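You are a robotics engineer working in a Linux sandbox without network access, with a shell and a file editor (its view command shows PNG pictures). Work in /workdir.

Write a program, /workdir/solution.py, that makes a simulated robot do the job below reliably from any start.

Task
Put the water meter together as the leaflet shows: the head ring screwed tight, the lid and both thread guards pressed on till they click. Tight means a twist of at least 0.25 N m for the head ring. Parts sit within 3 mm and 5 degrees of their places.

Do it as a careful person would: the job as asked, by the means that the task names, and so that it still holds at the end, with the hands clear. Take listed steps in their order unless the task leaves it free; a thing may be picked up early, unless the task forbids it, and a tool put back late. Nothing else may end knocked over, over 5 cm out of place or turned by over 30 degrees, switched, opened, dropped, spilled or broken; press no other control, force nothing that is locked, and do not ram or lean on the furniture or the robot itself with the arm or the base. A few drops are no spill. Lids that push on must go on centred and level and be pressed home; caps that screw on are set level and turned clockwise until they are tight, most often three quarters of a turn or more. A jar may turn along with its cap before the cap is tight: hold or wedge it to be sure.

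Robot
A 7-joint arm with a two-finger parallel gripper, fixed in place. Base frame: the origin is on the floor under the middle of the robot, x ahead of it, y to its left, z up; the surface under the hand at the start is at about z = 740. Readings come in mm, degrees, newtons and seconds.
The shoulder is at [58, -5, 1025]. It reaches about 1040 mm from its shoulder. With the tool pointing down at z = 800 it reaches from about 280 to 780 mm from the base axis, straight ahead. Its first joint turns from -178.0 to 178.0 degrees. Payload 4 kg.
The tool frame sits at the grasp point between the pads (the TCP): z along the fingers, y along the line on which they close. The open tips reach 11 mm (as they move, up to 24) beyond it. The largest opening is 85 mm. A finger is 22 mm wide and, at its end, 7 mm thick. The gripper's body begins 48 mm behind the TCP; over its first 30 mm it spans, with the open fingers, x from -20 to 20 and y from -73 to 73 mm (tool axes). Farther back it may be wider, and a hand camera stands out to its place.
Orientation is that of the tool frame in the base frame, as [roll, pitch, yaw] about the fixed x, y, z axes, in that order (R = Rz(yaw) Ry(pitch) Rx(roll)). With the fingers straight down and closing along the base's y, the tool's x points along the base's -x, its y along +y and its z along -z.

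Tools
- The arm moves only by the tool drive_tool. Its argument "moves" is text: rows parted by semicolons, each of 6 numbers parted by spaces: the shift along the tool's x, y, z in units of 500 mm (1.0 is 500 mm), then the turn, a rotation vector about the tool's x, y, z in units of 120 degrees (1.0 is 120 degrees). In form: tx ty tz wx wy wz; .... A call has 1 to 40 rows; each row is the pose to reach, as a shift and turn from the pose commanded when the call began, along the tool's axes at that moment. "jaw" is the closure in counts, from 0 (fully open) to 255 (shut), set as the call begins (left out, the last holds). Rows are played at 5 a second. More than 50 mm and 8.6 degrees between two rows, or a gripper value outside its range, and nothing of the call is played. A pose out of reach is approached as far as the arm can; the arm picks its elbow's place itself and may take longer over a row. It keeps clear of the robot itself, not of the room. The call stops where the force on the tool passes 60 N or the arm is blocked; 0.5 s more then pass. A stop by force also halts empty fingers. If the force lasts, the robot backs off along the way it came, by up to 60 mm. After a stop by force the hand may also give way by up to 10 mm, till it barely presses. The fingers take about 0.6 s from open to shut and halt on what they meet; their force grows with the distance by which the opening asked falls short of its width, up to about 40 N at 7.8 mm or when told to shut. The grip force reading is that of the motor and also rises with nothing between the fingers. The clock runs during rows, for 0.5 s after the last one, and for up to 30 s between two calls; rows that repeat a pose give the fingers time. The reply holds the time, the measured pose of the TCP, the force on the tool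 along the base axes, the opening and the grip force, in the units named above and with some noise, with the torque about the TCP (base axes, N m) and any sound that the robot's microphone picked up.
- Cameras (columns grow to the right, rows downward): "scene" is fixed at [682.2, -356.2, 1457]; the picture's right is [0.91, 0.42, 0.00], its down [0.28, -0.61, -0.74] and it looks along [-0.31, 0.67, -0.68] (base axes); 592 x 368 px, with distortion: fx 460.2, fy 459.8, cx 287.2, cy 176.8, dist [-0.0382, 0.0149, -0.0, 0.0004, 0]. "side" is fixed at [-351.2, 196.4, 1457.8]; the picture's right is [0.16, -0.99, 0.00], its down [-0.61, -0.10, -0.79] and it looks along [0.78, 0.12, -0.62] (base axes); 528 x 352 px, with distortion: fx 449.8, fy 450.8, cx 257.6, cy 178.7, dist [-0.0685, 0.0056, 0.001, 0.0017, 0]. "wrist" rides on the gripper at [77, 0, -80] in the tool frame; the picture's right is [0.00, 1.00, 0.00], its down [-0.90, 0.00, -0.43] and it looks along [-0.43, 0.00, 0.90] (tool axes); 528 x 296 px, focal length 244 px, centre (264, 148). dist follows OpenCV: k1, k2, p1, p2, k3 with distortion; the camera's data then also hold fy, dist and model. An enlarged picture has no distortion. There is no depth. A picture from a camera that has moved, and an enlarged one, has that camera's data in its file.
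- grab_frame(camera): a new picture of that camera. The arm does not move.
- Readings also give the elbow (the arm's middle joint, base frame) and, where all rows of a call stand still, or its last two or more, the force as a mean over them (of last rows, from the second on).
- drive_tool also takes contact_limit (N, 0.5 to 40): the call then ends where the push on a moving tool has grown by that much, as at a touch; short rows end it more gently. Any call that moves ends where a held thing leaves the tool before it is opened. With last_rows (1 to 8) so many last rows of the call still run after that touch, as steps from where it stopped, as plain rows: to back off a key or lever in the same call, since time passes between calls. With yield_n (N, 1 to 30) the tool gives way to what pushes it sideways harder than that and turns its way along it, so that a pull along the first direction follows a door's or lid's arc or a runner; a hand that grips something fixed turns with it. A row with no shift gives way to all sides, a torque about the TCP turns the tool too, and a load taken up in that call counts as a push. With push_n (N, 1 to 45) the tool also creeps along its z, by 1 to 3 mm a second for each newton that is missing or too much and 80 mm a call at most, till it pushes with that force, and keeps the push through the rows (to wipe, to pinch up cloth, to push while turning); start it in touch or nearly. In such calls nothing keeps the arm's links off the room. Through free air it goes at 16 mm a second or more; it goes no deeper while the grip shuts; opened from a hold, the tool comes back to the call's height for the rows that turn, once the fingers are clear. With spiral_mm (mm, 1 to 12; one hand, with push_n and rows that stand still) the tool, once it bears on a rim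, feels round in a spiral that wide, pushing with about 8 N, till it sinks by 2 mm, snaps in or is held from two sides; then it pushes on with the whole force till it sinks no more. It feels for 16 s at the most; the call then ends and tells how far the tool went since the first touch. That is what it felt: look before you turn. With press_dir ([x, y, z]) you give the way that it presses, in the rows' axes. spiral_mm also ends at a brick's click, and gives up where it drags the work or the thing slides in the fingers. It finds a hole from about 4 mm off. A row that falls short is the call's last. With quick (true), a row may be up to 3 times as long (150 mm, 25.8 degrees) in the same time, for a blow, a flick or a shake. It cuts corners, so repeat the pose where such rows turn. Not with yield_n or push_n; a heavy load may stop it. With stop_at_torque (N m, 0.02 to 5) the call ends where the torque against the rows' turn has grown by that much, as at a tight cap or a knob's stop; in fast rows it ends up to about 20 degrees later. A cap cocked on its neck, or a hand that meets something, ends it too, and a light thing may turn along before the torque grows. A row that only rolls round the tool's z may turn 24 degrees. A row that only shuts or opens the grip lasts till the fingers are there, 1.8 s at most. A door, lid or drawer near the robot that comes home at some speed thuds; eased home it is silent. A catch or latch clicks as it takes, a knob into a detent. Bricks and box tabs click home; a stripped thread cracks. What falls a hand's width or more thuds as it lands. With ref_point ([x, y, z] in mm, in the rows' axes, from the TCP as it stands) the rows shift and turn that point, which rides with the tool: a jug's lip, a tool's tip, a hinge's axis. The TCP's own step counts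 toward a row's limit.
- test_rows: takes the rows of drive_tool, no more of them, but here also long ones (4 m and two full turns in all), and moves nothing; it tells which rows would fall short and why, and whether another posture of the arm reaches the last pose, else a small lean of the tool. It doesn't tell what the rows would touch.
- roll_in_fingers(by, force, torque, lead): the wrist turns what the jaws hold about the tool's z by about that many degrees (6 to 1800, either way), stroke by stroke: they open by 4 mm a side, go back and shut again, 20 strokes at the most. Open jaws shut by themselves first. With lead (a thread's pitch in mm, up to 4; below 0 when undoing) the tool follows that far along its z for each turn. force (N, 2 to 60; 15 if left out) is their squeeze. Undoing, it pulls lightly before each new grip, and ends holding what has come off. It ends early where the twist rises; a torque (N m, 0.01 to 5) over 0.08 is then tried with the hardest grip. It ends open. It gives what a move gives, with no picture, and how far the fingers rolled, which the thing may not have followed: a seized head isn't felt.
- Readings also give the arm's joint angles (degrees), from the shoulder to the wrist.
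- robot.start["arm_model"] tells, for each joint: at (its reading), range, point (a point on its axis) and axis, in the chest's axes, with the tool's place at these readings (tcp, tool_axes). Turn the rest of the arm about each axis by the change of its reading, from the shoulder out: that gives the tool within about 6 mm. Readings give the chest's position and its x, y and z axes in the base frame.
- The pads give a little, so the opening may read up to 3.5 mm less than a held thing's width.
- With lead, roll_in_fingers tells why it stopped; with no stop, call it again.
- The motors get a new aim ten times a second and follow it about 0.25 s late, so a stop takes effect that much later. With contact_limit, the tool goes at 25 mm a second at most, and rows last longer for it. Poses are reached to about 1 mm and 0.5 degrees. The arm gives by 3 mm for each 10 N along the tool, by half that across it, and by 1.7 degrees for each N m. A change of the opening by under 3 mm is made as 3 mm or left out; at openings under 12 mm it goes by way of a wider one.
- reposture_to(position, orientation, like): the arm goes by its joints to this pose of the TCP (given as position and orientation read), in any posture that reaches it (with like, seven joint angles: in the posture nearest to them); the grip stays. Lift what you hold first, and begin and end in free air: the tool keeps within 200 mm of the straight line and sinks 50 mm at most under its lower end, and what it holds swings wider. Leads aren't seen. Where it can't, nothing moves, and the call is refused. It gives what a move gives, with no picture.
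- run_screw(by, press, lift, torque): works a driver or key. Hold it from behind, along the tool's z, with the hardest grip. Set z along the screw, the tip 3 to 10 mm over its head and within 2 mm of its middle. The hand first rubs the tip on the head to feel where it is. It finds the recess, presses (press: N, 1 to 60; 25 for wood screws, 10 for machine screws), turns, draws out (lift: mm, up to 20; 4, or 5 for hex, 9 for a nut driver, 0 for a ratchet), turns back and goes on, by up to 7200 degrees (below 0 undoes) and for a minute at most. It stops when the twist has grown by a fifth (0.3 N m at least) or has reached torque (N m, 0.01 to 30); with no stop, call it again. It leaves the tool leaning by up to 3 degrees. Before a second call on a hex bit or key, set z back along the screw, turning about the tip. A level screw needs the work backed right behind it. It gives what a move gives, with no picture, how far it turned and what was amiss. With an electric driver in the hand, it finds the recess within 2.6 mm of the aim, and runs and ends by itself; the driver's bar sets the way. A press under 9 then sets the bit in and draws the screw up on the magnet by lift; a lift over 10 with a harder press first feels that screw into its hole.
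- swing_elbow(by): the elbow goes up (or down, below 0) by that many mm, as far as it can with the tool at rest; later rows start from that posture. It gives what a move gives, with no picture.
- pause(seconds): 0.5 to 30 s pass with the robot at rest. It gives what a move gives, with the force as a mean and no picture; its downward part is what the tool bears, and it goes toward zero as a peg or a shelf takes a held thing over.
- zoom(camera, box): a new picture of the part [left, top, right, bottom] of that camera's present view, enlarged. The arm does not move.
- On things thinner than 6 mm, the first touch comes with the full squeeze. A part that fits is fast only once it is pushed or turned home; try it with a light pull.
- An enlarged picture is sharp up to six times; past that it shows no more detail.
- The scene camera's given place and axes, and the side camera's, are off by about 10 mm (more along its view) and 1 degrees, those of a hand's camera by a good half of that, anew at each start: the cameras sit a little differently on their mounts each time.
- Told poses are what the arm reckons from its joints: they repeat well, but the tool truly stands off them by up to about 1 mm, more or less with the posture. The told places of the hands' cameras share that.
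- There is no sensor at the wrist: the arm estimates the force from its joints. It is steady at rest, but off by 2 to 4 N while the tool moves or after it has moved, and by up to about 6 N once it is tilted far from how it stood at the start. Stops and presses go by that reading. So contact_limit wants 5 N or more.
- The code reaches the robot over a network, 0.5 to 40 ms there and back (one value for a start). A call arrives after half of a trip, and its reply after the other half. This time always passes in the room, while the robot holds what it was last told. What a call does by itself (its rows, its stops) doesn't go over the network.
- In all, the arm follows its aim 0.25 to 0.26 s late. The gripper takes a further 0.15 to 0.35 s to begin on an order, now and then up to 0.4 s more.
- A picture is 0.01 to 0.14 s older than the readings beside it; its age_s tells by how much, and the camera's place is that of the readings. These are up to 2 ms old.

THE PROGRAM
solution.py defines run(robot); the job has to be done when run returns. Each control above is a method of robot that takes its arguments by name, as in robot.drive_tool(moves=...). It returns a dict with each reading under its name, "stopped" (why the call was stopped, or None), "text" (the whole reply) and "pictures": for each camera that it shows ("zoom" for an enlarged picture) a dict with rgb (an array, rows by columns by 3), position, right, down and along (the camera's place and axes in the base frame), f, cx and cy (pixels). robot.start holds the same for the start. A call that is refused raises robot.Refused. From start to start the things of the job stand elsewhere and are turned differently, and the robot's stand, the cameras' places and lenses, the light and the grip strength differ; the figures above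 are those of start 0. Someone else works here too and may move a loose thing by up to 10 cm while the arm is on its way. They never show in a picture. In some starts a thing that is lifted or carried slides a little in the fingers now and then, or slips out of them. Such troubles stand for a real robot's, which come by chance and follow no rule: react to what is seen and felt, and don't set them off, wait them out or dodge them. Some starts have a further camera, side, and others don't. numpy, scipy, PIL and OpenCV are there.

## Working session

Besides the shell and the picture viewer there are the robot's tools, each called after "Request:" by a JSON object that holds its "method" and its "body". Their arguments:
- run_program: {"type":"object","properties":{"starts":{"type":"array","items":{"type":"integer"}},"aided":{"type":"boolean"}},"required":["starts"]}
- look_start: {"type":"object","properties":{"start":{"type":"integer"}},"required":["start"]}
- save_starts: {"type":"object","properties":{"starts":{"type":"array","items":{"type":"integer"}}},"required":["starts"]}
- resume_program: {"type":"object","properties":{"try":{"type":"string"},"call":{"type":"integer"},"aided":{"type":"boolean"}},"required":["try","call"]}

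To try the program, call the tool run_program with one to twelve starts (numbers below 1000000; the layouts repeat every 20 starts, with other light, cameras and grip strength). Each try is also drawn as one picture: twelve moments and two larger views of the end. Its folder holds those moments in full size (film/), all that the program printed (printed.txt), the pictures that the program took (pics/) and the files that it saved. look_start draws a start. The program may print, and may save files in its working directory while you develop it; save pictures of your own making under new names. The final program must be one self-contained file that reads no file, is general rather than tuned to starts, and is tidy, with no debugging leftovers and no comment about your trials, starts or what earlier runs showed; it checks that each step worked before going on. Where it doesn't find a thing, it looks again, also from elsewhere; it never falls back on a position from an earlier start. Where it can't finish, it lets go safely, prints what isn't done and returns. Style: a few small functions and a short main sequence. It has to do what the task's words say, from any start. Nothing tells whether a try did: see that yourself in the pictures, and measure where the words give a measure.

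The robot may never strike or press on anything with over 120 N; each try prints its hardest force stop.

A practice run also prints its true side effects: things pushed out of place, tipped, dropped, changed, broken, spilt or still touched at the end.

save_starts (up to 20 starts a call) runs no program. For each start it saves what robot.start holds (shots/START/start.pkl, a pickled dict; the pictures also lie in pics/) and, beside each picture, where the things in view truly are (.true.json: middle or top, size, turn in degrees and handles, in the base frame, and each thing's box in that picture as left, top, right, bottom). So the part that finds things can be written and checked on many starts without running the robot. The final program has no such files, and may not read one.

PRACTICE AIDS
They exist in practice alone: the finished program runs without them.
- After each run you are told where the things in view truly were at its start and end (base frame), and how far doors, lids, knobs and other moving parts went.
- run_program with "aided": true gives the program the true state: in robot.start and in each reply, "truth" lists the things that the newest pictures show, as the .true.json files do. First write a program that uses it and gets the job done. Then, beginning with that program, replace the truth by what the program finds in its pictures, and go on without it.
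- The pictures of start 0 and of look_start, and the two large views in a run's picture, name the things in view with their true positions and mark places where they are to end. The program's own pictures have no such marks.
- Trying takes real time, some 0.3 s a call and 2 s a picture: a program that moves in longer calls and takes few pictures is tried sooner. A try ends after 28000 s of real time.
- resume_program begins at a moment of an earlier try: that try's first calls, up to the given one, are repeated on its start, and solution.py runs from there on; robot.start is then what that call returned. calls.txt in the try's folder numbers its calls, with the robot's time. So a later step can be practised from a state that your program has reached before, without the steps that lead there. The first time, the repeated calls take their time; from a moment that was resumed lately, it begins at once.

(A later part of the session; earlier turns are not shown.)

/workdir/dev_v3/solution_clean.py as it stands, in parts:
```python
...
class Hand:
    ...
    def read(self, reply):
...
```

Request:
{"method": "run_program", "body": {"starts": [211,332,453,574,695,816,937,1058,1179,1300]}}

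```text
start 211: the program ran to its end; ended at 592 s after 372 calls; force stops 0; side effects: none; picture: runs/042_start211/film.png
truly, at the start (base frame, mm): sieve basket middle [299.0, 723.0, 752.0], turned -150.0 degrees; measuring cup middle [269.0, 566.0, 755.0], turned -95.0 degrees; impeller middle [590.0, 494.0, 763.0], turned -36.0 degrees; bearing plate middle [221.0, 513.0, 747.0], turned 45.0 degrees; dial register middle [625.0, 385.0, 752.0], turned 172.0 degrees; seal ring middle [492.0, 369.0, 752.0], turned -41.0 degrees; head ring middle [418.0, 304.0, 771.0], turned -92.0 degrees; dial lid middle [538.0, 628.0, 746.0], turned -37.0 degrees; thread guard middle [407.0, 468.0, 756.0], turned -137.0 degrees; thread guard middle [333.0, 426.0, 756.0], turned -84.0 degrees
truly, at the end (base frame, mm): sieve basket middle [452.0, 538.0, 804.0], turned -85.0 degrees; measuring cup middle [452.0, 538.0, 810.0], turned -70.0 degrees; impeller middle [452.0, 538.0, 821.0], turned 59.0 degrees; bearing plate middle [452.0, 538.0, 828.0], turned 61.0 degrees; dial register middle [452.0, 538.0, 847.0], turned -132.0 degrees; seal ring middle [452.0, 537.0, 798.0], turned 40.0 degrees; head ring middle [453.0, 537.0, 832.0], turned -43.0 degrees; dial lid middle [453.0, 537.0, 863.0], turned 8.0 degrees; thread guard middle [410.0, 580.0, 777.0], turned -136.0 degrees; thread guard middle [495.0, 495.0, 777.0], turned -135.0 degrees; leaflet middle [641.0, 771.0, 873.0], turned -46.0 degrees
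truly, parts that move: brown mailer right inner wall turns from 90 (shut) to 0 (open) degrees: 0 at the start, 0 to 0 on the way, 0 at the end; brown mailer right back ear turns from 90 (shut) to 0 (open) degrees: 0 at the start, 0 to 0 on the way, 0 at the end; brown mailer right outer wall turns from 90 (shut) to 0 (open) degrees: -0 at the start, -0 to -0 on the way, -0 at the end; brown mailer right lid wing turns from 90 (shut) to 0 (open) degrees: 0 at the start, 0 to 0 on the way, 0 at the end

start 332: the program ran to its end; ended at 638 s after 384 calls; force stops 0; side effects: none; picture: runs/042_start332/film.png
truly, at the start (base frame, mm): sieve basket middle [599.0, 370.0, 752.0], turned 148.0 degrees; measuring cup middle [321.0, 723.0, 755.0], turned 138.0 degrees; impeller middle [670.0, 411.0, 763.0], turned 88.0 degrees; bearing plate middle [362.0, 611.0, 747.0], turned -49.0 degrees; dial register middle [249.0, 542.0, 752.0], turned 63.0 degrees; seal ring middle [527.0, 265.0, 752.0], turned -45.0 degrees; head ring middle [596.0, 476.0, 771.0], turned -40.0 degrees; dial lid middle [809.0, 314.0, 746.0], turned -75.0 degrees; thread guard middle [340.0, 426.0, 756.0], turned -127.0 degrees; thread guard middle [393.0, 402.0, 756.0], turned -92.0 degrees
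truly, at the end (base frame, mm): sieve basket middle [488.0, 432.0, 804.0], turned -107.0 degrees; measuring cup middle [488.0, 432.0, 810.0], turned 171.0 degrees; impeller middle [488.0, 432.0, 821.0], turned 161.0 degrees; bearing plate middle [488.0, 432.0, 828.0], turned -24.0 degrees; dial register middle [488.0, 431.0, 847.0], turned 78.0 degrees; seal ring middle [489.0, 432.0, 798.0], turned 49.0 degrees; head ring middle [488.0, 431.0, 832.0], turned 10.0 degrees; dial lid middle [488.0, 431.0, 863.0], turned 20.0 degrees; thread guard middle [531.0, 388.0, 777.0], turned -133.0 degrees; thread guard middle [445.0, 474.0, 777.0], turned -134.0 degrees; leaflet middle [696.0, 649.0, 873.0], turned -42.0 degrees
truly, parts that move: brown mailer right inner wall turns from 90 (shut) to 0 (open) degrees: 0 at the start, 0 to 0 on the way, 0 at the end; brown mailer right wall top turns from 90 (shut) to 0 (open) degrees: 0 at the start, 0 to 0 on the way, 0 at the end; brown mailer right lid wing turns from 90 (shut) to 0 (open) degrees: 0 at the start, 0 to 0 on the way, 0 at the end; brown mailer right back ear turns from 90 (shut) to 0 (open) degrees: 0 at the start, 0 to 0 on the way, 0 at the end; brown mailer right outer wall turns from 90 (shut) to 0 (open) degrees: -0 at the start, -0 to -0 on the way, -0 at the end; brown mailer right front ear turns from 90 (shut) to 0 (open) degrees: -0 at the start, -0 to -0 on the way, -0 at the end

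start 453: the program ran to its end; ended at 613 s after 377 calls; force stops 0; side effects: none; picture: runs/042_start453/film.png
truly, at the start (base frame, mm): sieve basket middle [559.0, 358.0, 752.0], turned -107.0 degrees; measuring cup middle [440.0, 496.0, 755.0], turned -137.0 degrees; impeller middle [411.0, 121.0, 763.0], turned -56.0 degrees; bearing plate middle [246.0, 351.0, 747.0], turned -45.0 degrees; dial register middle [191.0, 424.0, 752.0], turned -143.0 degrees; seal ring middle [456.0, 195.0, 752.0], turned -45.0 degrees; head ring middle [542.0, 242.0, 771.0], turned -159.0 degrees; dial lid middle [501.0, 456.0, 746.0], turned -55.0 degrees; thread guard middle [247.0, 277.0, 756.0], turned -71.0 degrees; thread guard middle [310.0, 258.0, 756.0], turned -93.0 degrees
truly, at the end (base frame, mm): sieve basket middle [417.0, 361.0, 804.0], turned -52.0 degrees; measuring cup middle [418.0, 361.0, 810.0], turned -101.0 degrees; impeller middle [418.0, 361.0, 821.0], turned 8.0 degrees; bearing plate middle [417.0, 362.0, 828.0], turned -19.0 degrees; dial register middle [418.0, 360.0, 847.0], turned -129.0 degrees; seal ring middle [418.0, 361.0, 798.0], turned -43.0 degrees; head ring middle [417.0, 361.0, 832.0], turned -95.0 degrees; dial lid middle [417.0, 361.0, 863.0], turned -9.0 degrees; thread guard middle [460.0, 318.0, 777.0], turned -134.0 degrees; thread guard middle [374.0, 404.0, 777.0], turned -135.0 degrees; leaflet middle [582.0, 622.0, 873.0], turned -42.0 degrees
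truly, parts that move: brown mailer right inner wall turns from 90 (shut) to 0 (open) degrees: 0 at the start, 0 to 0 on the way, 0 at the end

start 574: the program ran to its end; ended at 689 s after 420 calls; force stops 0; side effects: none; picture: runs/042_start574/film.png
truly, at the start (base frame, mm): sieve basket middle [356.0, 228.0, 752.0], turned -131.0 degrees; measuring cup middle [489.0, 267.0, 755.0], turned -133.0 degrees; impeller middle [435.0, 150.0, 763.0], turned -51.0 degrees; bearing plate middle [571.0, 464.0, 747.0], turned 60.0 degrees; dial register middle [230.0, 563.0, 752.0], turned 48.0 degrees; seal ring middle [526.0, 197.0, 752.0], turned -49.0 degrees; head ring middle [357.0, 410.0, 771.0], turned 64.0 degrees; dial lid middle [603.0, 280.0, 746.0], turned -162.0 degrees; thread guard middle [320.0, 335.0, 756.0], turned -98.0 degrees; thread guard middle [400.0, 263.0, 756.0], turned -110.0 degrees; seal tin middle [92.0, 643.0, 748.0], turned -45.0 degrees
truly, at the end (base frame, mm): sieve basket middle [488.0, 361.0, 804.0], turned -66.0 degrees; measuring cup middle [488.0, 361.0, 810.0], turned -79.0 degrees; impeller middle [489.0, 360.0, 821.0], turned 7.0 degrees; bearing plate middle [488.0, 361.0, 828.0], turned 4.0 degrees; dial register middle [488.0, 360.0, 847.0], turned 62.0 degrees; seal ring middle [488.0, 361.0, 798.0], turned -51.0 degrees; head ring middle [488.0, 361.0, 832.0], turned 92.0 degrees; dial lid middle [488.0, 361.0, 863.0], turned -127.0 degrees; thread guard middle [445.0, 403.0, 777.0], turned -136.0 degrees; thread guard middle [531.0, 318.0, 777.0], turned -137.0 degrees; leaflet middle [706.0, 540.0, 873.0], turned -45.0 degrees
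truly, parts that move: brown mailer right inner wall turns from 90 (shut) to 0 (open) degrees: 0 at the start, 0 to 0 on the way, 0 at the end; brown mailer right wall top turns from 90 (shut) to 0 (open) degrees: 0 at the start, 0 to 0 on the way, 0 at the end; brown mailer right outer wall turns from 90 (shut) to 0 (open) degrees: -0 at the start, -0 to -0 on the way, -0 at the end; brown mailer right back ear turns from 90 (shut) to 0 (open) degrees: 0 at the start, 0 to 0 on the way, 0 at the end; brown mailer right front ear turns from 90 (shut) to 0 (open) degrees: -0 at the start, -0 to -0 on the way, -0 at the end

start 695: the program ran to its end; ended at 623 s after 386 calls; force stops 0; side effects: none; picture: runs/042_start695/film.png
truly, at the start (base frame, mm): sieve basket middle [185.0, 468.0, 752.0], turned 7.0 degrees; measuring cup middle [246.0, 649.0, 755.0], turned -128.0 degrees; impeller middle [351.0, 442.0, 763.0], turned -20.0 degrees; bearing plate middle [303.0, 587.0, 747.0], turned 18.0 degrees; dial register middle [375.0, 559.0, 752.0], turned 70.0 degrees; seal ring middle [492.0, 301.0, 752.0], turned -48.0 degrees; head ring middle [456.0, 591.0, 771.0], turned -40.0 degrees; dial lid middle [551.0, 413.0, 746.0], turned 41.0 degrees; thread guard middle [327.0, 338.0, 756.0], turned -119.0 degrees; thread guard middle [396.0, 319.0, 756.0], turned -119.0 degrees
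truly, at the end (base frame, mm): sieve basket middle [452.0, 467.0, 804.0], turned 22.0 degrees; measuring cup middle [452.0, 467.0, 810.0], turned -112.0 degrees; impeller middle [453.0, 467.0, 821.0], turned 7.0 degrees; bearing plate middle [452.0, 467.0, 828.0], turned 39.0 degrees; dial register middle [453.0, 467.0, 847.0], turned 51.0 degrees; seal ring middle [453.0, 466.0, 798.0], turned 36.0 degrees; head ring middle [453.0, 467.0, 832.0], turned -4.0 degrees; dial lid middle [453.0, 467.0, 863.0], turned -93.0 degrees; thread guard middle [495.0, 424.0, 777.0], turned 44.0 degrees; thread guard middle [410.0, 510.0, 777.0], turned 44.0 degrees; leaflet middle [645.0, 639.0, 873.0], turned -44.0 degrees
truly, parts that move: brown mailer right inner wall turns from 90 (shut) to 0 (open) degrees: 0 at the start, 0 to 0 on the way, 0 at the end; brown mailer right wall top turns from 90 (shut) to 0 (open) degrees: 0 at the start, 0 to 0 on the way, 0 at the end; brown mailer right outer wall turns from 90 (shut) to 0 (open) degrees: -0 at the start, -0 to -0 on the way, -0 at the end; brown mailer right back ear turns from 90 (shut) to 0 (open) degrees: 0 at the start, 0 to 0 on the way, 0 at the end

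start 816: the program ran to its end; ended at 705 s after 428 calls; force stops 0; side effects: none; picture: runs/042_start816/film.png
truly, at the start (base frame, mm): sieve basket middle [502.0, 441.0, 752.0], turned 25.0 degrees; measuring cup middle [439.0, 410.0, 755.0], turned 30.0 degrees; impeller middle [391.0, 590.0, 763.0], turned -75.0 degrees; bearing plate middle [248.0, 422.0, 747.0], turned -8.0 degrees; dial register middle [376.0, 445.0, 752.0], turned 124.0 degrees; seal ring middle [562.0, 159.0, 752.0], turned -45.0 degrees; head ring middle [619.0, 73.0, 771.0], turned -120.0 degrees; dial lid middle [682.0, 322.0, 746.0], turned 166.0 degrees; thread guard middle [334.0, 362.0, 756.0], turned -87.0 degrees; thread guard middle [379.0, 247.0, 756.0], turned -130.0 degrees
truly, at the end (base frame, mm): sieve basket middle [523.0, 326.0, 804.0], turned 89.0 degrees; measuring cup middle [522.0, 325.0, 810.0], turned 61.0 degrees; impeller middle [523.0, 326.0, 821.0], turned -43.0 degrees; bearing plate middle [522.0, 326.0, 828.0], turned 148.0 degrees; dial register middle [523.0, 325.0, 847.0], turned 160.0 degrees; seal ring middle [524.0, 325.0, 798.0], turned 36.0 degrees; head ring middle [523.0, 325.0, 832.0], turned -44.0 degrees; dial lid middle [523.0, 325.0, 863.0], turned -129.0 degrees; thread guard middle [566.0, 283.0, 777.0], turned 44.0 degrees; thread guard middle [480.0, 368.0, 777.0], turned 44.0 degrees; leaflet middle [806.0, 453.0, 873.0], turned -37.0 degrees
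truly, parts that move: brown mailer right inner wall turns from 90 (shut) to 0 (open) degrees: 0 at the start, 0 to 0 on the way, 0 at the end; brown mailer right wall top turns from 90 (shut) to 0 (open) degrees: 0 at the start, 0 to 0 on the way, 0 at the end; brown mailer right lid wing turns from 90 (shut) to 0 (open) degrees: 0 at the start, 0 to 0 on the way, 0 at the end; brown mailer right back ear turns from 90 (shut) to 0 (open) degrees: 0 at the start, 0 to 0 on the way, 0 at the end; brown mailer right outer wall turns from 90 (shut) to 0 (open) degrees: -0 at the start, -0 to -0 on the way, -0 at the end; brown mailer right front ear turns from 90 (shut) to 0 (open) degrees: -0 at the start, -0 to -0 on the way, -0 at the end

start 937: the program ran to its end; ended at 624 s after 377 calls; force stops 0; side effects: none; picture: runs/042_start937/film.png
truly, at the start (base frame, mm): sieve basket middle [194.0, 428.0, 752.0], turned 146.0 degrees; measuring cup middle [282.0, 440.0, 755.0], turned 178.0 degrees; impeller middle [96.0, 420.0, 763.0], turned -99.0 degrees; bearing plate middle [348.0, 479.0, 747.0], turned 25.0 degrees; dial register middle [284.0, 660.0, 752.0], turned 152.0 degrees; seal ring middle [456.0, 195.0, 752.0], turned -45.0 degrees; head ring middle [378.0, 132.0, 771.0], turned -59.0 degrees; dial lid middle [609.0, 141.0, 746.0], turned -16.0 degrees; thread guard middle [225.0, 371.0, 756.0], turned -104.0 degrees; thread guard middle [319.0, 262.0, 756.0], turned -116.0 degrees
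truly, at the end (base frame, mm): sieve basket middle [417.0, 361.0, 804.0], turned 160.0 degrees; measuring cup middle [417.0, 361.0, 810.0], turned -156.0 degrees; impeller middle [417.0, 361.0, 821.0], turned -96.0 degrees; bearing plate middle [417.0, 361.0, 828.0], turned 60.0 degrees; dial register middle [418.0, 360.0, 847.0], turned 167.0 degrees; seal ring middle [418.0, 361.0, 798.0], turned -68.0 degrees; head ring middle [417.0, 361.0, 832.0], turned -2.0 degrees; dial lid middle [417.0, 361.0, 863.0], turned 58.0 degrees; thread guard middle [374.0, 404.0, 777.0], turned 45.0 degrees; thread guard middle [460.0, 318.0, 777.0], turned 45.0 degrees; leaflet middle [588.0, 615.0, 873.0], turned -50.0 degrees
truly, parts that move: brown mailer right inner wall turns from 90 (shut) to 0 (open) degrees: 0 at the start, 0 to 0 on the way, 0 at the end; brown mailer right wall top turns from 90 (shut) to 0 (open) degrees: 0 at the start, 0 to 0 on the way, 0 at the end; brown mailer right front ear turns from 90 (shut) to 0 (open) degrees: -0 at the start, -0 to -0 on the way, -0 at the end; brown mailer right outer wall turns from 90 (shut) to 0 (open) degrees: -0 at the start, -0 to -0 on the way, -0 at the end; brown mailer right back ear turns from 90 (shut) to 0 (open) degrees: 0 at the start, 0 to 0 on the way, 0 at the end; brown mailer right lid wing turns from 90 (shut) to 0 (open) degrees: 0 at the start, 0 to 0 on the way, 0 at the end

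start 1058: the program ran to its end; ended at 883 s after 522 calls; force stops 0; side effects: none; picture: runs/042_start1058/film.png
truly, at the start (base frame, mm): sieve basket middle [164.0, 543.0, 752.0], turned 149.0 degrees; measuring cup middle [492.0, 351.0, 755.0], turned 98.0 degrees; impeller middle [327.0, 343.0, 763.0], turned -91.0 degrees; bearing plate middle [291.0, 442.0, 747.0], turned 34.0 degrees; dial register middle [263.0, 548.0, 752.0], turned 81.0 degrees; seal ring middle [456.0, 265.0, 752.0], turned -45.0 degrees; head ring middle [353.0, 589.0, 771.0], turned 174.0 degrees; dial lid middle [588.0, 368.0, 746.0], turned 167.0 degrees; thread guard middle [251.0, 339.0, 756.0], turned -94.0 degrees; thread guard middle [351.0, 295.0, 756.0], turned -90.0 degrees
truly, at the end (base frame, mm): sieve basket middle [417.0, 432.0, 804.0], turned 168.0 degrees; measuring cup middle [417.0, 433.0, 810.0], turned 123.0 degrees; impeller middle [417.0, 432.0, 821.0], turned -44.0 degrees; bearing plate middle [417.0, 433.0, 828.0], turned 90.0 degrees; dial register middle [417.0, 431.0, 847.0], turned 146.0 degrees; seal ring middle [418.0, 432.0, 798.0], turned -135.0 degrees; head ring middle [417.0, 431.0, 832.0], turned -167.0 degrees; dial lid middle [417.0, 431.0, 863.0], turned -141.0 degrees; thread guard middle [374.0, 474.0, 777.0], turned -135.0 degrees; thread guard middle [460.0, 389.0, 777.0], turned -135.0 degrees; leaflet middle [640.0, 608.0, 873.0], turned -51.0 degrees
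truly, parts that move: brown mailer right inner wall turns from 90 (shut) to 0 (open) degrees: 0 at the start, 0 to 0 on the way, 0 at the end; brown mailer right wall top turns from 90 (shut) to 0 (open) degrees: 0 at the start, 0 to 0 on the way, 0 at the end; brown mailer right outer wall turns from 90 (shut) to 0 (open) degrees: -0 at the start, -0 to -0 on the way, -0 at the end; brown mailer right front ear turns from 90 (shut) to 0 (open) degrees: -0 at the start, -0 to -0 on the way, -0 at the end; brown mailer right back ear turns from 90 (shut) to 0 (open) degrees: 0 at the start, 0 to 0 on the way, 0 at the end

start 1179: the program ran to its end; ended at 624 s after 387 calls; force stops 0; side effects: none; picture: runs/042_start1179/film.png
truly, at the start (base frame, mm): sieve basket middle [214.0, 374.0, 752.0], turned -99.0 degrees; measuring cup middle [303.0, 408.0, 755.0], turned -138.0 degrees; impeller middle [529.0, 466.0, 763.0], turned 149.0 degrees; bearing plate middle [361.0, 458.0, 747.0], turned -59.0 degrees; dial register middle [338.0, 568.0, 752.0], turned -51.0 degrees; seal ring middle [491.0, 230.0, 752.0], turned -45.0 degrees; head ring middle [426.0, 160.0, 771.0], turned 149.0 degrees; dial lid middle [607.0, 307.0, 746.0], turned 126.0 degrees; thread guard middle [381.0, 347.0, 756.0], turned -90.0 degrees; thread guard middle [302.0, 308.0, 756.0], turned -84.0 degrees; seal tin middle [57.0, 679.0, 748.0], turned -45.0 degrees
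truly, at the end (base frame, mm): sieve basket middle [453.0, 396.0, 804.0], turned -74.0 degrees; measuring cup middle [452.0, 397.0, 810.0], turned -103.0 degrees; impeller middle [452.0, 397.0, 821.0], turned -148.0 degrees; bearing plate middle [452.0, 397.0, 828.0], turned -54.0 degrees; dial register middle [453.0, 397.0, 847.0], turned -26.0 degrees; seal ring middle [453.0, 396.0, 798.0], turned 28.0 degrees; head ring middle [453.0, 396.0, 832.0], turned -146.0 degrees; dial lid middle [453.0, 396.0, 863.0], turned -168.0 degrees; thread guard middle [495.0, 353.0, 777.0], turned -135.0 degrees; thread guard middle [410.0, 439.0, 777.0], turned 41.0 degrees; leaflet middle [710.0, 540.0, 873.0], turned -39.0 degrees
truly, parts that move: brown mailer right inner wall turns from 90 (shut) to 0 (open) degrees: 0 at the start, 0 to 0 on the way, 0 at the end; brown mailer right wall top turns from 90 (shut) to 0 (open) degrees: 0 at the start, 0 to 0 on the way, 0 at the end

start 1300: the program ran to its end; ended at 610 s after 396 calls; force stops 0; side effects: none; picture: runs/042_start1300/film.png
truly, at the start (base frame, mm): sieve basket middle [250.0, 366.0, 752.0], turned 73.0 degrees; measuring cup middle [326.0, 639.0, 755.0], turned -177.0 degrees; impeller middle [380.0, 243.0, 763.0], turned 166.0 degrees; bearing plate middle [356.0, 390.0, 747.0], turned 27.0 degrees; dial register middle [145.0, 442.0, 752.0], turned 141.0 degrees; seal ring middle [491.0, 159.0, 752.0], turned -45.0 degrees; head ring middle [405.0, 106.0, 771.0], turned 14.0 degrees; dial lid middle [544.0, 77.0, 746.0], turned 64.0 degrees; thread guard middle [294.0, 429.0, 756.0], turned -127.0 degrees; thread guard middle [357.0, 191.0, 756.0], turned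 -102.0 degrees; seal tin middle [56.0, 608.0, 748.0], turned -45.0 degrees
truly, at the end (base frame, mm): sieve basket middle [452.0, 325.0, 804.0], turned 97.0 degrees; measuring cup middle [452.0, 326.0, 810.0], turned 158.0 degrees; impeller middle [452.0, 325.0, 821.0], turned -145.0 degrees; bearing plate middle [452.0, 326.0, 828.0], turned 42.0 degrees; dial register middle [453.0, 325.0, 847.0], turned 155.0 degrees; seal ring middle [453.0, 326.0, 798.0], turned 41.0 degrees; head ring middle [452.0, 325.0, 832.0], turned 89.0 degrees; dial lid middle [452.0, 325.0, 863.0], turned 149.0 degrees; thread guard middle [410.0, 368.0, 777.0], turned 45.0 degrees; thread guard middle [495.0, 283.0, 777.0], turned 45.0 degrees; leaflet middle [653.0, 472.0, 873.0], turned -27.0 degrees
truly, parts that move: brown mailer right inner wall turns from 90 (shut) to 0 (open) degrees: 0 at the start, 0 to 0 on the way, 0 at the end; brown mailer right wall top turns from 90 (shut) to 0 (open) degrees: 0 at the start, 0 to 0 on the way, 0 at the end; brown mailer right outer wall turns from 90 (shut) to 0 (open) degrees: -0 at the start, -0 to -0 on the way, -0 at the end; brown mailer right back ear turns from 90 (shut) to 0 (open) degrees: 0 at the start, 0 to 0 on the way, 0 at the end; brown mailer right lid wing turns from 90 (shut) to 0 (open) degrees: 0 at the start, 0 to 0 on the way, 0 at the end; brown mailer right front ear turns from 90 (shut) to 0 (open) degrees: -0 at the start, -0 to -0 on the way, -0 at the end
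```

```bash
cd /workdir; cat runs/042_*/printed.txt | wc -c; head -5 runs/042_start1058/calls.txt; for r in runs/042_*; do echo -n "${r##*_} grabs:"; grep grab_frame $r/calls.txt | awk '$2>90{printf " %d",$2}'; echo -n " | set_downs:"; grep test_rows $r/calls.txt | awk '{printf " #%d",$1}'; echo; done; ls runs/042_start1058/pics | head -3
```

```text
0
1 1.8 s drive_tool
2 1.8 s grab_frame
3 2.2 s zoom
4 5.5 s drive_tool
5 5.5 s zoom
start1058 grabs: 593 650 719 762 | set_downs: #375 #435
start1179 grabs: 108 | set_downs:
start1300 grabs: | set_downs:
start211 grabs: | set_downs:
start332 grabs: | set_downs:
start453 grabs: | set_downs:
start574 grabs: 518 | set_downs:
start695 grabs: 400 | set_downs:
start816 grabs: 168 324 | set_downs:
start937 grabs: | set_downs:
000_scene.json
000_scene.png
000_side.json
```

View /workdir/runs/042_start1058/film.png

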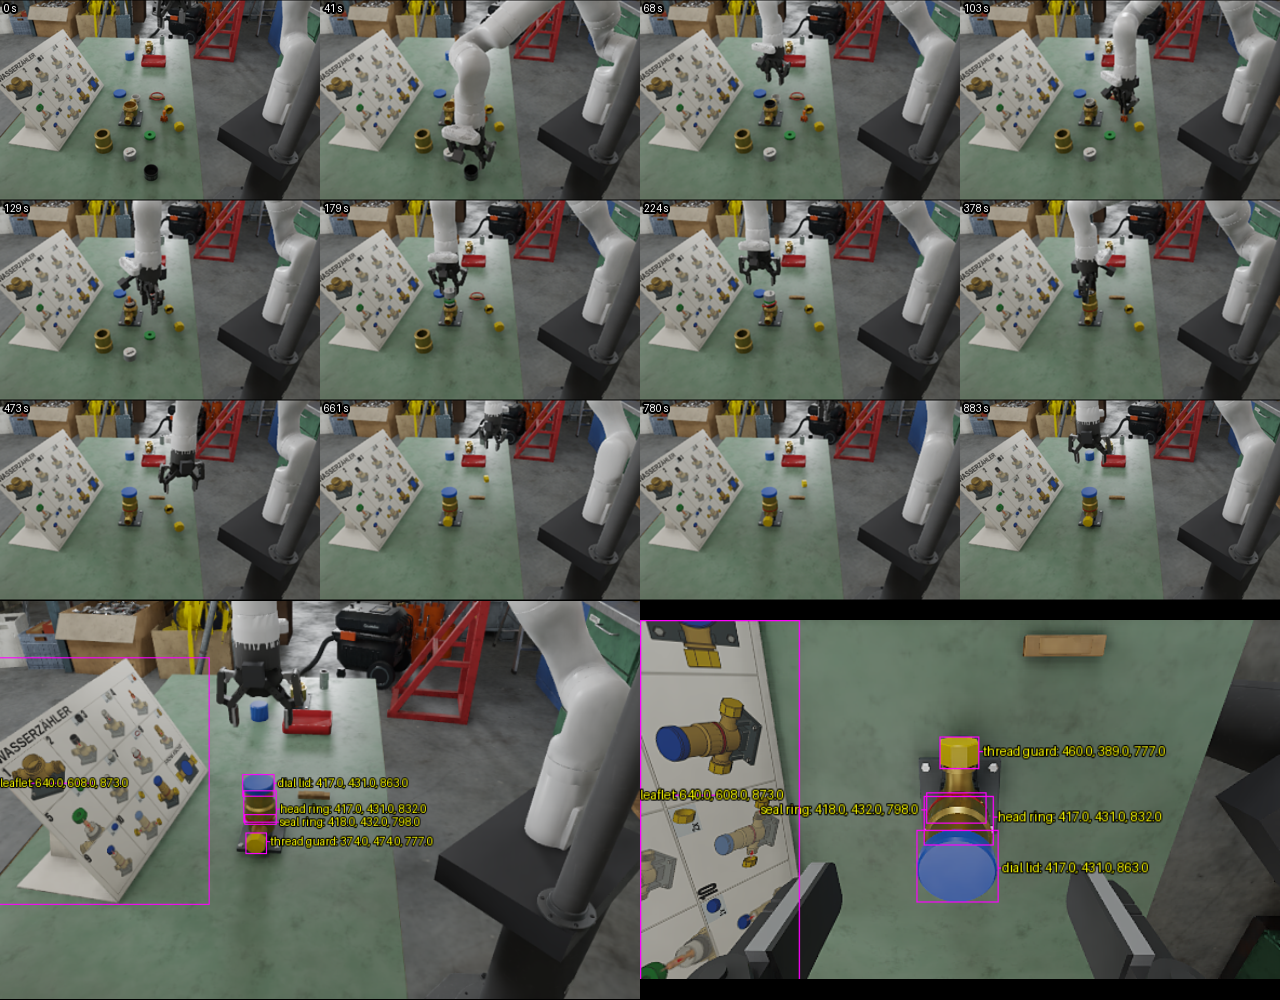

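```bash
cd /workdir; cmp solution.py dev_v3/solution_clean.py && echo same; wc -l solution.py; grep -n "open(\|imwrite\|truth\|pickle\|np.save\|np.load" solution.py | head; python3 -c "import ast;ast.parse(open('solution.py').read())"; ls runs | tail -12
```

```text
same
1534 solution.py
041_start28
041_start32
042_start1058
042_start1179
042_start1300
042_start211
042_start332
042_start453
042_start574
042_start695
042_start816
042_start937
```

Request:
{"method": "run_program", "body": {"starts": [1421,1542,1663,1784,1905,2026,2147,2268,2389,2510]}}

```text
start 1421: the program ran to its end; ended at 612 s after 378 calls; force stops 0; side effects: none; picture: runs/043_start1421/film.png
truly, at the start (base frame, mm): sieve basket middle [542.0, 186.0, 752.0], turned 145.0 degrees; measuring cup middle [653.0, 506.0, 755.0], turned -168.0 degrees; impeller middle [396.0, 413.0, 763.0], turned 51.0 degrees; bearing plate middle [535.0, 642.0, 747.0], turned 161.0 degrees; dial register middle [297.0, 565.0, 752.0], turned 131.0 degrees; seal ring middle [633.0, 230.0, 752.0], turned -45.0 degrees; head ring middle [720.0, 313.0, 771.0], turned -16.0 degrees; dial lid middle [813.0, 207.0, 746.0], turned -152.0 degrees; thread guard middle [423.0, 483.0, 756.0], turned -72.0 degrees; thread guard middle [512.0, 277.0, 756.0], turned -132.0 degrees
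truly, at the end (base frame, mm): sieve basket middle [593.0, 396.0, 804.0], turned -150.0 degrees; measuring cup middle [594.0, 396.0, 810.0], turned -93.0 degrees; impeller middle [594.0, 396.0, 821.0], turned 110.0 degrees; bearing plate middle [594.0, 397.0, 828.0], turned -144.0 degrees; dial register middle [594.0, 397.0, 847.0], turned 156.0 degrees; seal ring middle [594.0, 396.0, 798.0], turned 31.0 degrees; head ring middle [594.0, 396.0, 832.0], turned 92.0 degrees; dial lid middle [594.0, 396.0, 863.0], turned -57.0 degrees; thread guard middle [551.0, 439.0, 777.0], turned 45.0 degrees; thread guard middle [637.0, 353.0, 777.0], turned 46.0 degrees; leaflet middle [855.0, 543.0, 873.0], turned -54.0 degrees
truly, parts that move: brown mailer right inner wall turns from 90 (shut) to 0 (open) degrees: 0 at the start, 0 to 0 on the way, 0 at the end; brown mailer right wall top turns from 90 (shut) to 0 (open) degrees: 0 at the start, 0 to 0 on the way, 0 at the end; brown mailer right outer wall turns from 90 (shut) to 0 (open) degrees: -0 at the start, -0 to -0 on the way, -0 at the end; brown mailer right front ear turns from 90 (shut) to 0 (open) degrees: -0 at the start, -0 to -0 on the way, -0 at the end; brown mailer right back ear turns from 90 (shut) to 0 (open) degrees: 0 at the start, 0 to 0 on the way, 0 at the end

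start 1542: the program ran to its end; ended at 804 s after 465 calls; force stops 0; side effects: none; picture: runs/043_start1542/film.png
truly, at the start (base frame, mm): sieve basket middle [511.0, 333.0, 752.0], turned -75.0 degrees; measuring cup middle [341.0, 244.0, 755.0], turned -157.0 degrees; impeller middle [525.0, 215.0, 763.0], turned 178.0 degrees; bearing plate middle [442.0, 334.0, 747.0], turned -64.0 degrees; dial register middle [563.0, -100.0, 752.0], turned -58.0 degrees; seal ring middle [410.0, -85.0, 752.0], turned -90.0 degrees; head ring middle [633.0, -16.0, 771.0], turned 159.0 degrees; dial lid middle [289.0, -49.0, 746.0], turned 127.0 degrees; thread guard middle [441.0, -11.0, 756.0], turned -125.0 degrees; thread guard middle [381.0, 84.0, 756.0], turned -146.0 degrees; seal tin middle [420.0, 540.0, 748.0], turned -90.0 degrees; brown mailer right inner wall middle [415.0, 643.0, 741.0], turned to 0.0 degrees (shut 90.0, open 0.0)
truly, at the end (base frame, mm): sieve basket middle [500.0, 60.0, 804.0], turned -34.0 degrees; measuring cup middle [501.0, 60.0, 810.0], turned -157.0 degrees; impeller middle [501.0, 59.0, 821.0], turned -139.0 degrees; bearing plate middle [501.0, 60.0, 828.0], turned -63.0 degrees; dial register middle [500.0, 59.0, 847.0], turned 2.0 degrees; seal ring middle [501.0, 60.0, 798.0], turned -90.0 degrees; head ring middle [500.0, 60.0, 832.0], turned -153.0 degrees; dial lid middle [500.0, 60.0, 863.0], turned -152.0 degrees; thread guard middle [500.0, -1.0, 777.0], turned 0.0 degrees; thread guard middle [500.0, 121.0, 777.0], turned -180.0 degrees; leaflet middle [804.0, 48.0, 873.0], turned -91.0 degrees
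truly, parts that move: brown mailer right inner wall turns from 90 (shut) to 0 (open) degrees: 0 at the start, 0 to 0 on the way, 0 at the end; brown mailer right wall top turns from 90 (shut) to 0 (open) degrees: 0 at the start, 0 to 0 on the way, 0 at the end; brown mailer right back ear turns from 90 (shut) to 0 (open) degrees: 0 at the start, 0 to 0 on the way, 0 at the end; brown mailer right outer wall turns from 90 (shut) to 0 (open) degrees: -0 at the start, -0 to -0 on the way, -0 at the end; brown mailer right front ear turns from 90 (shut) to 0 (open) degrees: -0 at the start, -0 to -0 on the way, -0 at the end

start 1663: the program ran to its end; ended at 625 s after 397 calls; force stops 0; side effects: none; picture: runs/043_start1663/film.png
truly, at the start (base frame, mm): sieve basket middle [473.0, 576.0, 752.0], turned -42.0 degrees; measuring cup middle [282.0, 346.0, 755.0], turned -150.0 degrees; impeller middle [341.0, 219.0, 763.0], turned -178.0 degrees; bearing plate middle [388.0, 396.0, 747.0], turned 54.0 degrees; dial register middle [392.0, 518.0, 752.0], turned 8.0 degrees; seal ring middle [527.0, 194.0, 752.0], turned -45.0 degrees; head ring middle [619.0, 256.0, 771.0], turned 176.0 degrees; dial lid middle [746.0, 138.0, 746.0], turned 175.0 degrees; thread guard middle [385.0, 292.0, 756.0], turned -94.0 degrees; thread guard middle [544.0, 287.0, 756.0], turned -126.0 degrees; seal tin middle [92.0, 643.0, 748.0], turned -45.0 degrees
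truly, at the end (base frame, mm): sieve basket middle [488.0, 361.0, 804.0], turned -78.0 degrees; measuring cup middle [488.0, 361.0, 810.0], turned -116.0 degrees; impeller middle [488.0, 362.0, 821.0], turned -148.0 degrees; bearing plate middle [488.0, 361.0, 828.0], turned 39.0 degrees; dial register middle [487.0, 361.0, 847.0], turned 43.0 degrees; seal ring middle [488.0, 361.0, 798.0], turned 47.0 degrees; head ring middle [488.0, 361.0, 832.0], turned -121.0 degrees; dial lid middle [488.0, 361.0, 863.0], turned -110.0 degrees; thread guard middle [531.0, 318.0, 777.0], turned -134.0 degrees; thread guard middle [445.0, 403.0, 777.0], turned -132.0 degrees; leaflet middle [724.0, 445.0, 873.0], turned -40.0 degrees
truly, parts that move: brown mailer right inner wall turns from 90 (shut) to 0 (open) degrees: 0 at the start, 0 to 0 on the way, 0 at the end

start 1784: the program ran to its end; ended at 628 s after 387 calls; force stops 0; side effects: none; picture: runs/043_start1784/film.png
truly, at the start (base frame, mm): sieve basket middle [318.0, 531.0, 752.0], turned -51.0 degrees; measuring cup middle [576.0, 289.0, 755.0], turned 48.0 degrees; impeller middle [536.0, 508.0, 763.0], turned 9.0 degrees; bearing plate middle [382.0, 473.0, 747.0], turned 83.0 degrees; dial register middle [261.0, 302.0, 752.0], turned 19.0 degrees; seal ring middle [527.0, 195.0, 752.0], turned -45.0 degrees; head ring middle [451.0, 536.0, 771.0], turned -24.0 degrees; dial lid middle [761.0, 180.0, 746.0], turned -9.0 degrees; thread guard middle [337.0, 289.0, 756.0], turned -105.0 degrees; thread guard middle [444.0, 167.0, 756.0], turned -86.0 degrees; scrap tray middle [795.0, -18.0, 754.0], turned -45.0 degrees
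truly, at the end (base frame, mm): sieve basket middle [488.0, 361.0, 804.0], turned -30.0 degrees; measuring cup middle [488.0, 361.0, 810.0], turned 62.0 degrees; impeller middle [488.0, 361.0, 821.0], turned 6.0 degrees; bearing plate middle [488.0, 362.0, 828.0], turned 127.0 degrees; dial register middle [489.0, 361.0, 847.0], turned 43.0 degrees; seal ring middle [488.0, 360.0, 798.0], turned 9.0 degrees; head ring middle [488.0, 361.0, 832.0], turned -1.0 degrees; dial lid middle [488.0, 361.0, 863.0], turned 77.0 degrees; thread guard middle [445.0, 404.0, 777.0], turned 47.0 degrees; thread guard middle [531.0, 318.0, 777.0], turned 46.0 degrees; leaflet middle [769.0, 491.0, 873.0], turned -50.0 degrees
truly, parts that move: brown mailer right back ear turns from 90 (shut) to 0 (open) degrees: 0 at the start, 0 to 0 on the way, 0 at the end; brown mailer right lid wing turns from 90 (shut) to 0 (open) degrees: 0 at the start, 0 to 0 on the way, 0 at the end

start 1905: the program ran to its end; ended at 2829 s after 1391 calls; force stops 0; side effects: none; picture: runs/043_start1905/film.png
truly, at the start (base frame, mm): sieve basket middle [422.0, -80.0, 752.0], turned -92.0 degrees; measuring cup middle [404.0, 42.0, 755.0], turned -139.0 degrees; impeller middle [353.0, 143.0, 763.0], turned -79.0 degrees; bearing plate middle [317.0, -91.0, 747.0], turned 141.0 degrees; dial register middle [549.0, -238.0, 752.0], turned -106.0 degrees; seal ring middle [410.0, -234.0, 752.0], turned -90.0 degrees; head ring middle [515.0, 24.0, 771.0], turned -36.0 degrees; dial lid middle [388.0, -373.0, 746.0], turned -150.0 degrees; thread guard middle [336.0, -22.0, 756.0], turned -162.0 degrees; thread guard middle [460.0, -172.0, 756.0], turned -139.0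 degrees; seal tin middle [420.0, 390.0, 748.0], turned -90.0 degrees; brown mailer right inner wall middle [415.0, 493.0, 741.0], turned to 0.0 degrees (shut 90.0, open 0.0); brown mailer right wall top middle [415.0, 528.0, 741.0], turned to 0.0 degrees (shut 90.0, open 0.0); brown mailer right outer wall middle [415.0, 564.0, 741.0], turned to -0.0 degrees (shut 90.0, open 0.0)
truly, at the end (base frame, mm): sieve basket middle [501.0, -90.0, 804.0], turned -2.0 degrees; measuring cup middle [500.0, -90.0, 810.0], turned -100.0 degrees; impeller middle [500.0, -89.0, 821.0], turned -39.0 degrees; bearing plate middle [500.0, -89.0, 828.0], turned -159.0 degrees; dial register middle [559.0, -261.0, 752.0], turned 11.0 degrees; seal ring middle [410.0, -234.0, 752.0], turned -90.0 degrees; head ring middle [515.0, 24.0, 771.0], turned -36.0 degrees; dial lid middle [388.0, -373.0, 746.0], turned -150.0 degrees; thread guard middle [336.0, -22.0, 756.0], turned -162.0 degrees; thread guard middle [460.0, -172.0, 756.0], turned -139.0 degrees; leaflet middle [788.0, -147.0, 873.0], turned -83.0 degrees; scrap tray middle [450.0, -575.0, 754.0], turned -90.0 degrees; trap cover middle [590.0, -620.0, 762.0], turned -90.0 degrees
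truly, parts that move: brown mailer right inner wall turns from 90 (shut) to 0 (open) degrees: 0 at the start, 0 to 0 on the way, 0 at the end; brown mailer right wall top turns from 90 (shut) to 0 (open) degrees: 0 at the start, 0 to 0 on the way, 0 at the end; brown mailer right outer wall turns from 90 (shut) to 0 (open) degrees: -0 at the start, -0 to -0 on the way, -0 at the end; brown mailer right front ear turns from 90 (shut) to 0 (open) degrees: -0 at the start, -0 to -0 on the way, -0 at the end
Stopped, because the dial register does not stand up. Not fitted: dial register, seal ring, head ring, dial lid, thread guard, second thread guard

start 2026: the program ran to its end; ended at 593 s after 368 calls; force stops 0; side effects: none; picture: runs/043_start2026/film.png
truly, at the start (base frame, mm): sieve basket middle [272.0, 452.0, 752.0], turned 142.0 degrees; measuring cup middle [396.0, 416.0, 755.0], turned 177.0 degrees; impeller middle [351.0, 713.0, 763.0], turned 151.0 degrees; bearing plate middle [486.0, 596.0, 747.0], turned 103.0 degrees; dial register middle [370.0, 590.0, 752.0], turned 53.0 degrees; seal ring middle [527.0, 336.0, 752.0], turned -45.0 degrees; head ring middle [638.0, 445.0, 771.0], turned -64.0 degrees; dial lid middle [586.0, 537.0, 746.0], turned -156.0 degrees; thread guard middle [354.0, 453.0, 756.0], turned -119.0 degrees; thread guard middle [448.0, 366.0, 756.0], turned -115.0 degrees
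truly, at the end (base frame, mm): sieve basket middle [488.0, 503.0, 804.0], turned 166.0 degrees; measuring cup middle [488.0, 502.0, 810.0], turned -159.0 degrees; impeller middle [488.0, 502.0, 821.0], turned -148.0 degrees; bearing plate middle [488.0, 502.0, 828.0], turned -162.0 degrees; dial register middle [487.0, 502.0, 847.0], turned 78.0 degrees; seal ring middle [488.0, 502.0, 798.0], turned 48.0 degrees; head ring middle [488.0, 502.0, 832.0], turned 29.0 degrees; dial lid middle [488.0, 502.0, 863.0], turned -81.0 degrees; thread guard middle [445.0, 545.0, 777.0], turned 45.0 degrees; thread guard middle [531.0, 459.0, 777.0], turned -137.0 degrees; leaflet middle [664.0, 703.0, 873.0], turned -48.0 degrees
truly, parts that move: brown mailer right inner wall turns from 90 (shut) to 0 (open) degrees: 0 at the start, 0 to 0 on the way, 0 at the end; brown mailer right outer wall turns from 90 (shut) to 0 (open) degrees: -0 at the start, -0 to -0 on the way, -0 at the end; brown mailer right lid wing turns from 90 (shut) to 0 (open) degrees: 0 at the start, 0 to 0 on the way, 0 at the end

start 2147: the program ran to its end; ended at 721 s after 460 calls; force stops 0; side effects: none; picture: runs/043_start2147/film.png
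truly, at the start (base frame, mm): sieve basket middle [498.0, 380.0, 752.0], turned 115.0 degrees; measuring cup middle [342.0, 749.0, 755.0], turned -62.0 degrees; impeller middle [303.0, 421.0, 763.0], turned 12.0 degrees; bearing plate middle [223.0, 562.0, 747.0], turned 15.0 degrees; dial register middle [368.0, 602.0, 752.0], turned -133.0 degrees; seal ring middle [456.0, 265.0, 752.0], turned -45.0 degrees; head ring middle [277.0, 229.0, 771.0], turned -31.0 degrees; dial lid middle [611.0, 274.0, 746.0], turned 168.0 degrees; thread guard middle [248.0, 384.0, 756.0], turned -137.0 degrees; thread guard middle [417.0, 307.0, 756.0], turned -97.0 degrees; scrap tray middle [725.0, 53.0, 754.0], turned -45.0 degrees
truly, at the end (base frame, mm): sieve basket middle [416.0, 431.0, 804.0], turned 90.0 degrees; impeller middle [417.0, 432.0, 821.0], turned 58.0 degrees; bearing plate middle [417.0, 432.0, 828.0], turned 30.0 degrees; dial register middle [417.0, 431.0, 847.0], turned -108.0 degrees; seal ring middle [417.0, 432.0, 798.0], turned 36.0 degrees; head ring middle [417.0, 431.0, 832.0], turned 23.0 degrees; dial lid middle [417.0, 431.0, 863.0], turned -128.0 degrees; thread guard middle [374.0, 474.0, 777.0], turned -138.0 degrees; thread guard middle [460.0, 389.0, 777.0], turned -135.0 degrees; leaflet middle [661.0, 555.0, 873.0], turned -43.0 degrees
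truly, parts that move: brown mailer right inner wall turns from 90 (shut) to 0 (open) degrees: 0 at the start, 0 to 0 on the way, 0 at the end; brown mailer right wall top turns from 90 (shut) to 0 (open) degrees: 0 at the start, 0 to 0 on the way, 0 at the end; brown mailer right back ear turns from 90 (shut) to 0 (open) degrees: 0 at the start, 0 to 0 on the way, 0 at the end; brown mailer right outer wall turns from 90 (shut) to 0 (open) degrees: -0 at the start, -0 to -0 on the way, -0 at the end; brown mailer right front ear turns from 90 (shut) to 0 (open) degrees: -0 at the start, -0 to -0 on the way, -0 at the end

start 2268: the program ran to its end; ended at 592 s after 371 calls; force stops 0; side effects: none; picture: runs/043_start2268/film.png
truly, at the start (base frame, mm): sieve basket middle [117.0, 476.0, 752.0], turned -162.0 degrees; measuring cup middle [286.0, 582.0, 755.0], turned 137.0 degrees; impeller middle [361.0, 661.0, 763.0], turned 146.0 degrees; bearing plate middle [147.0, 649.0, 747.0], turned 164.0 degrees; dial register middle [489.0, 530.0, 752.0], turned -44.0 degrees; seal ring middle [421.0, 302.0, 752.0], turned -46.0 degrees; head ring middle [474.0, 392.0, 771.0], turned 124.0 degrees; dial lid middle [622.0, 264.0, 746.0], turned -55.0 degrees; thread guard middle [285.0, 396.0, 756.0], turned -119.0 degrees; thread guard middle [334.0, 300.0, 756.0], turned -85.0 degrees
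truly, at the end (base frame, mm): sieve basket middle [381.0, 467.0, 804.0], turned -157.0 degrees; measuring cup middle [382.0, 467.0, 810.0], turned 161.0 degrees; impeller middle [382.0, 466.0, 821.0], turned -149.0 degrees; bearing plate middle [381.0, 467.0, 828.0], turned 169.0 degrees; dial register middle [382.0, 466.0, 847.0], turned 1.0 degrees; seal ring middle [382.0, 467.0, 798.0], turned 49.0 degrees; head ring middle [382.0, 467.0, 832.0], turned -104.0 degrees; dial lid middle [382.0, 467.0, 863.0], turned 10.0 degrees; thread guard middle [339.0, 510.0, 777.0], turned -135.0 degrees; thread guard middle [425.0, 424.0, 777.0], turned -135.0 degrees; leaflet middle [597.0, 637.0, 873.0], turned -44.0 degrees
truly, parts that move: brown mailer right inner wall turns from 90 (shut) to 0 (open) degrees: 0 at the start, 0 to 0 on the way, 0 at the end; brown mailer right wall top turns from 90 (shut) to 0 (open) degrees: 0 at the start, 0 to 0 on the way, 0 at the end; brown mailer right outer wall turns from 90 (shut) to 0 (open) degrees: -0 at the start, -0 to -0 on the way, -0 at the end; brown mailer right back ear turns from 90 (shut) to 0 (open) degrees: 0 at the start, 0 to 0 on the way, 0 at the end; brown mailer right front ear turns from 90 (shut) to 0 (open) degrees: -0 at the start, -0 to -0 on the way, -0 at the end

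start 2389: the program ran to its end; ended at 615 s after 383 calls; force stops 0; side effects: none; picture: runs/043_start2389/film.png
truly, at the start (base frame, mm): sieve basket middle [396.0, 520.0, 752.0], turned -15.0 degrees; measuring cup middle [252.0, 390.0, 755.0], turned 68.0 degrees; impeller middle [363.0, 385.0, 763.0], turned 37.0 degrees; bearing plate middle [237.0, 276.0, 747.0], turned -86.0 degrees; dial register middle [447.0, 454.0, 752.0], turned 99.0 degrees; seal ring middle [491.0, 159.0, 752.0], turned -45.0 degrees; head ring middle [612.0, 284.0, 771.0], turned -116.0 degrees; dial lid middle [434.0, 66.0, 746.0], turned -62.0 degrees; thread guard middle [362.0, 257.0, 756.0], turned -111.0 degrees; thread guard middle [334.0, 196.0, 756.0], turned -126.0 degrees; seal tin middle [57.0, 608.0, 748.0], turned -45.0 degrees; brown mailer right inner wall middle [-20.0, 677.0, 741.0], turned to 0.0 degrees (shut 90.0, open 0.0)
truly, at the end (base frame, mm): sieve basket middle [452.0, 325.0, 804.0], turned 13.0 degrees; measuring cup middle [452.0, 325.0, 810.0], turned 94.0 degrees; impeller middle [453.0, 326.0, 821.0], turned 7.0 degrees; bearing plate middle [452.0, 325.0, 828.0], turned -51.0 degrees; dial register middle [453.0, 325.0, 847.0], turned 145.0 degrees; seal ring middle [453.0, 325.0, 798.0], turned 43.0 degrees; head ring middle [453.0, 325.0, 832.0], turned -51.0 degrees; dial lid middle [453.0, 325.0, 863.0], turned 12.0 degrees; thread guard middle [410.0, 368.0, 777.0], turned 45.0 degrees; thread guard middle [495.0, 282.0, 777.0], turned -136.0 degrees; leaflet middle [697.0, 503.0, 873.0], turned -42.0 degrees
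truly, parts that move: brown mailer right inner wall turns from 90 (shut) to 0 (open) degrees: 0 at the start, 0 to 0 on the way, 0 at the end; brown mailer right wall top turns from 90 (shut) to 0 (open) degrees: 0 at the start, 0 to 0 on the way, 0 at the end; brown mailer right back ear turns from 90 (shut) to 0 (open) degrees: 0 at the start, 0 to 0 on the way, 0 at the end; brown mailer right outer wall turns from 90 (shut) to 0 (open) degrees: -0 at the start, -0 to -0 on the way, -0 at the end

start 2510: the program ran to its end; ended at 760 s after 462 calls; force stops 0; side effects: none; picture: runs/043_start2510/film.png
truly, at the start (base frame, mm): sieve basket middle [599.0, -288.0, 752.0], turned 146.0 degrees; measuring cup middle [306.0, -62.0, 755.0], turned -161.0 degrees; impeller middle [393.0, 155.0, 763.0], turned -38.0 degrees; bearing plate middle [521.0, -246.0, 747.0], turned -44.0 degrees; dial register middle [560.0, -5.0, 752.0], turned 157.0 degrees; seal ring middle [408.0, -284.0, 752.0], turned -91.0 degrees; head ring middle [623.0, -464.0, 771.0], turned 52.0 degrees; dial lid middle [483.0, -407.0, 746.0], turned 131.0 degrees; thread guard middle [447.0, 28.0, 756.0], turned -136.0 degrees; thread guard middle [328.0, -148.0, 756.0], turned -136.0 degrees; scrap tray middle [450.0, -625.0, 754.0], turned -90.0 degrees
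truly, at the end (base frame, mm): sieve basket middle [500.0, -141.0, 804.0], turned -147.0 degrees; measuring cup middle [500.0, -140.0, 810.0], turned -102.0 degrees; impeller middle [501.0, -140.0, 821.0], turned -90.0 degrees; bearing plate middle [500.0, -140.0, 828.0], turned 85.0 degrees; dial register middle [500.0, -139.0, 847.0], turned -159.0 degrees; seal ring middle [501.0, -140.0, 798.0], turned 2.0 degrees; head ring middle [500.0, -140.0, 832.0], turned 176.0 degrees; dial lid middle [500.0, -140.0, 863.0], turned -139.0 degrees; thread guard middle [500.0, -80.0, 777.0], turned 1.0 degrees; thread guard middle [500.0, -201.0, 777.0], turned 178.0 degrees; leaflet middle [788.0, -63.0, 873.0], turned -92.0 degrees
truly, parts that move: brown mailer right inner wall turns from 90 (shut) to 0 (open) degrees: 0 at the start, 0 to 0 on the way, 0 at the end; brown mailer right wall top turns from 90 (shut) to 0 (open) degrees: 0 at the start, 0 to 0 on the way, 0 at the end; brown mailer right outer wall turns from 90 (shut) to 0 (open) degrees: -0 at the start, -0 to -0 on the way, -0 at the end; brown mailer right front ear turns from 90 (shut) to 0 (open) degrees: -0 at the start, -0 to -0 on the way, -0 at the end; brown mailer right back ear turns from 90 (shut) to 0 (open) degrees: 0 at the start, 0 to 0 on the way, 0 at the end
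```

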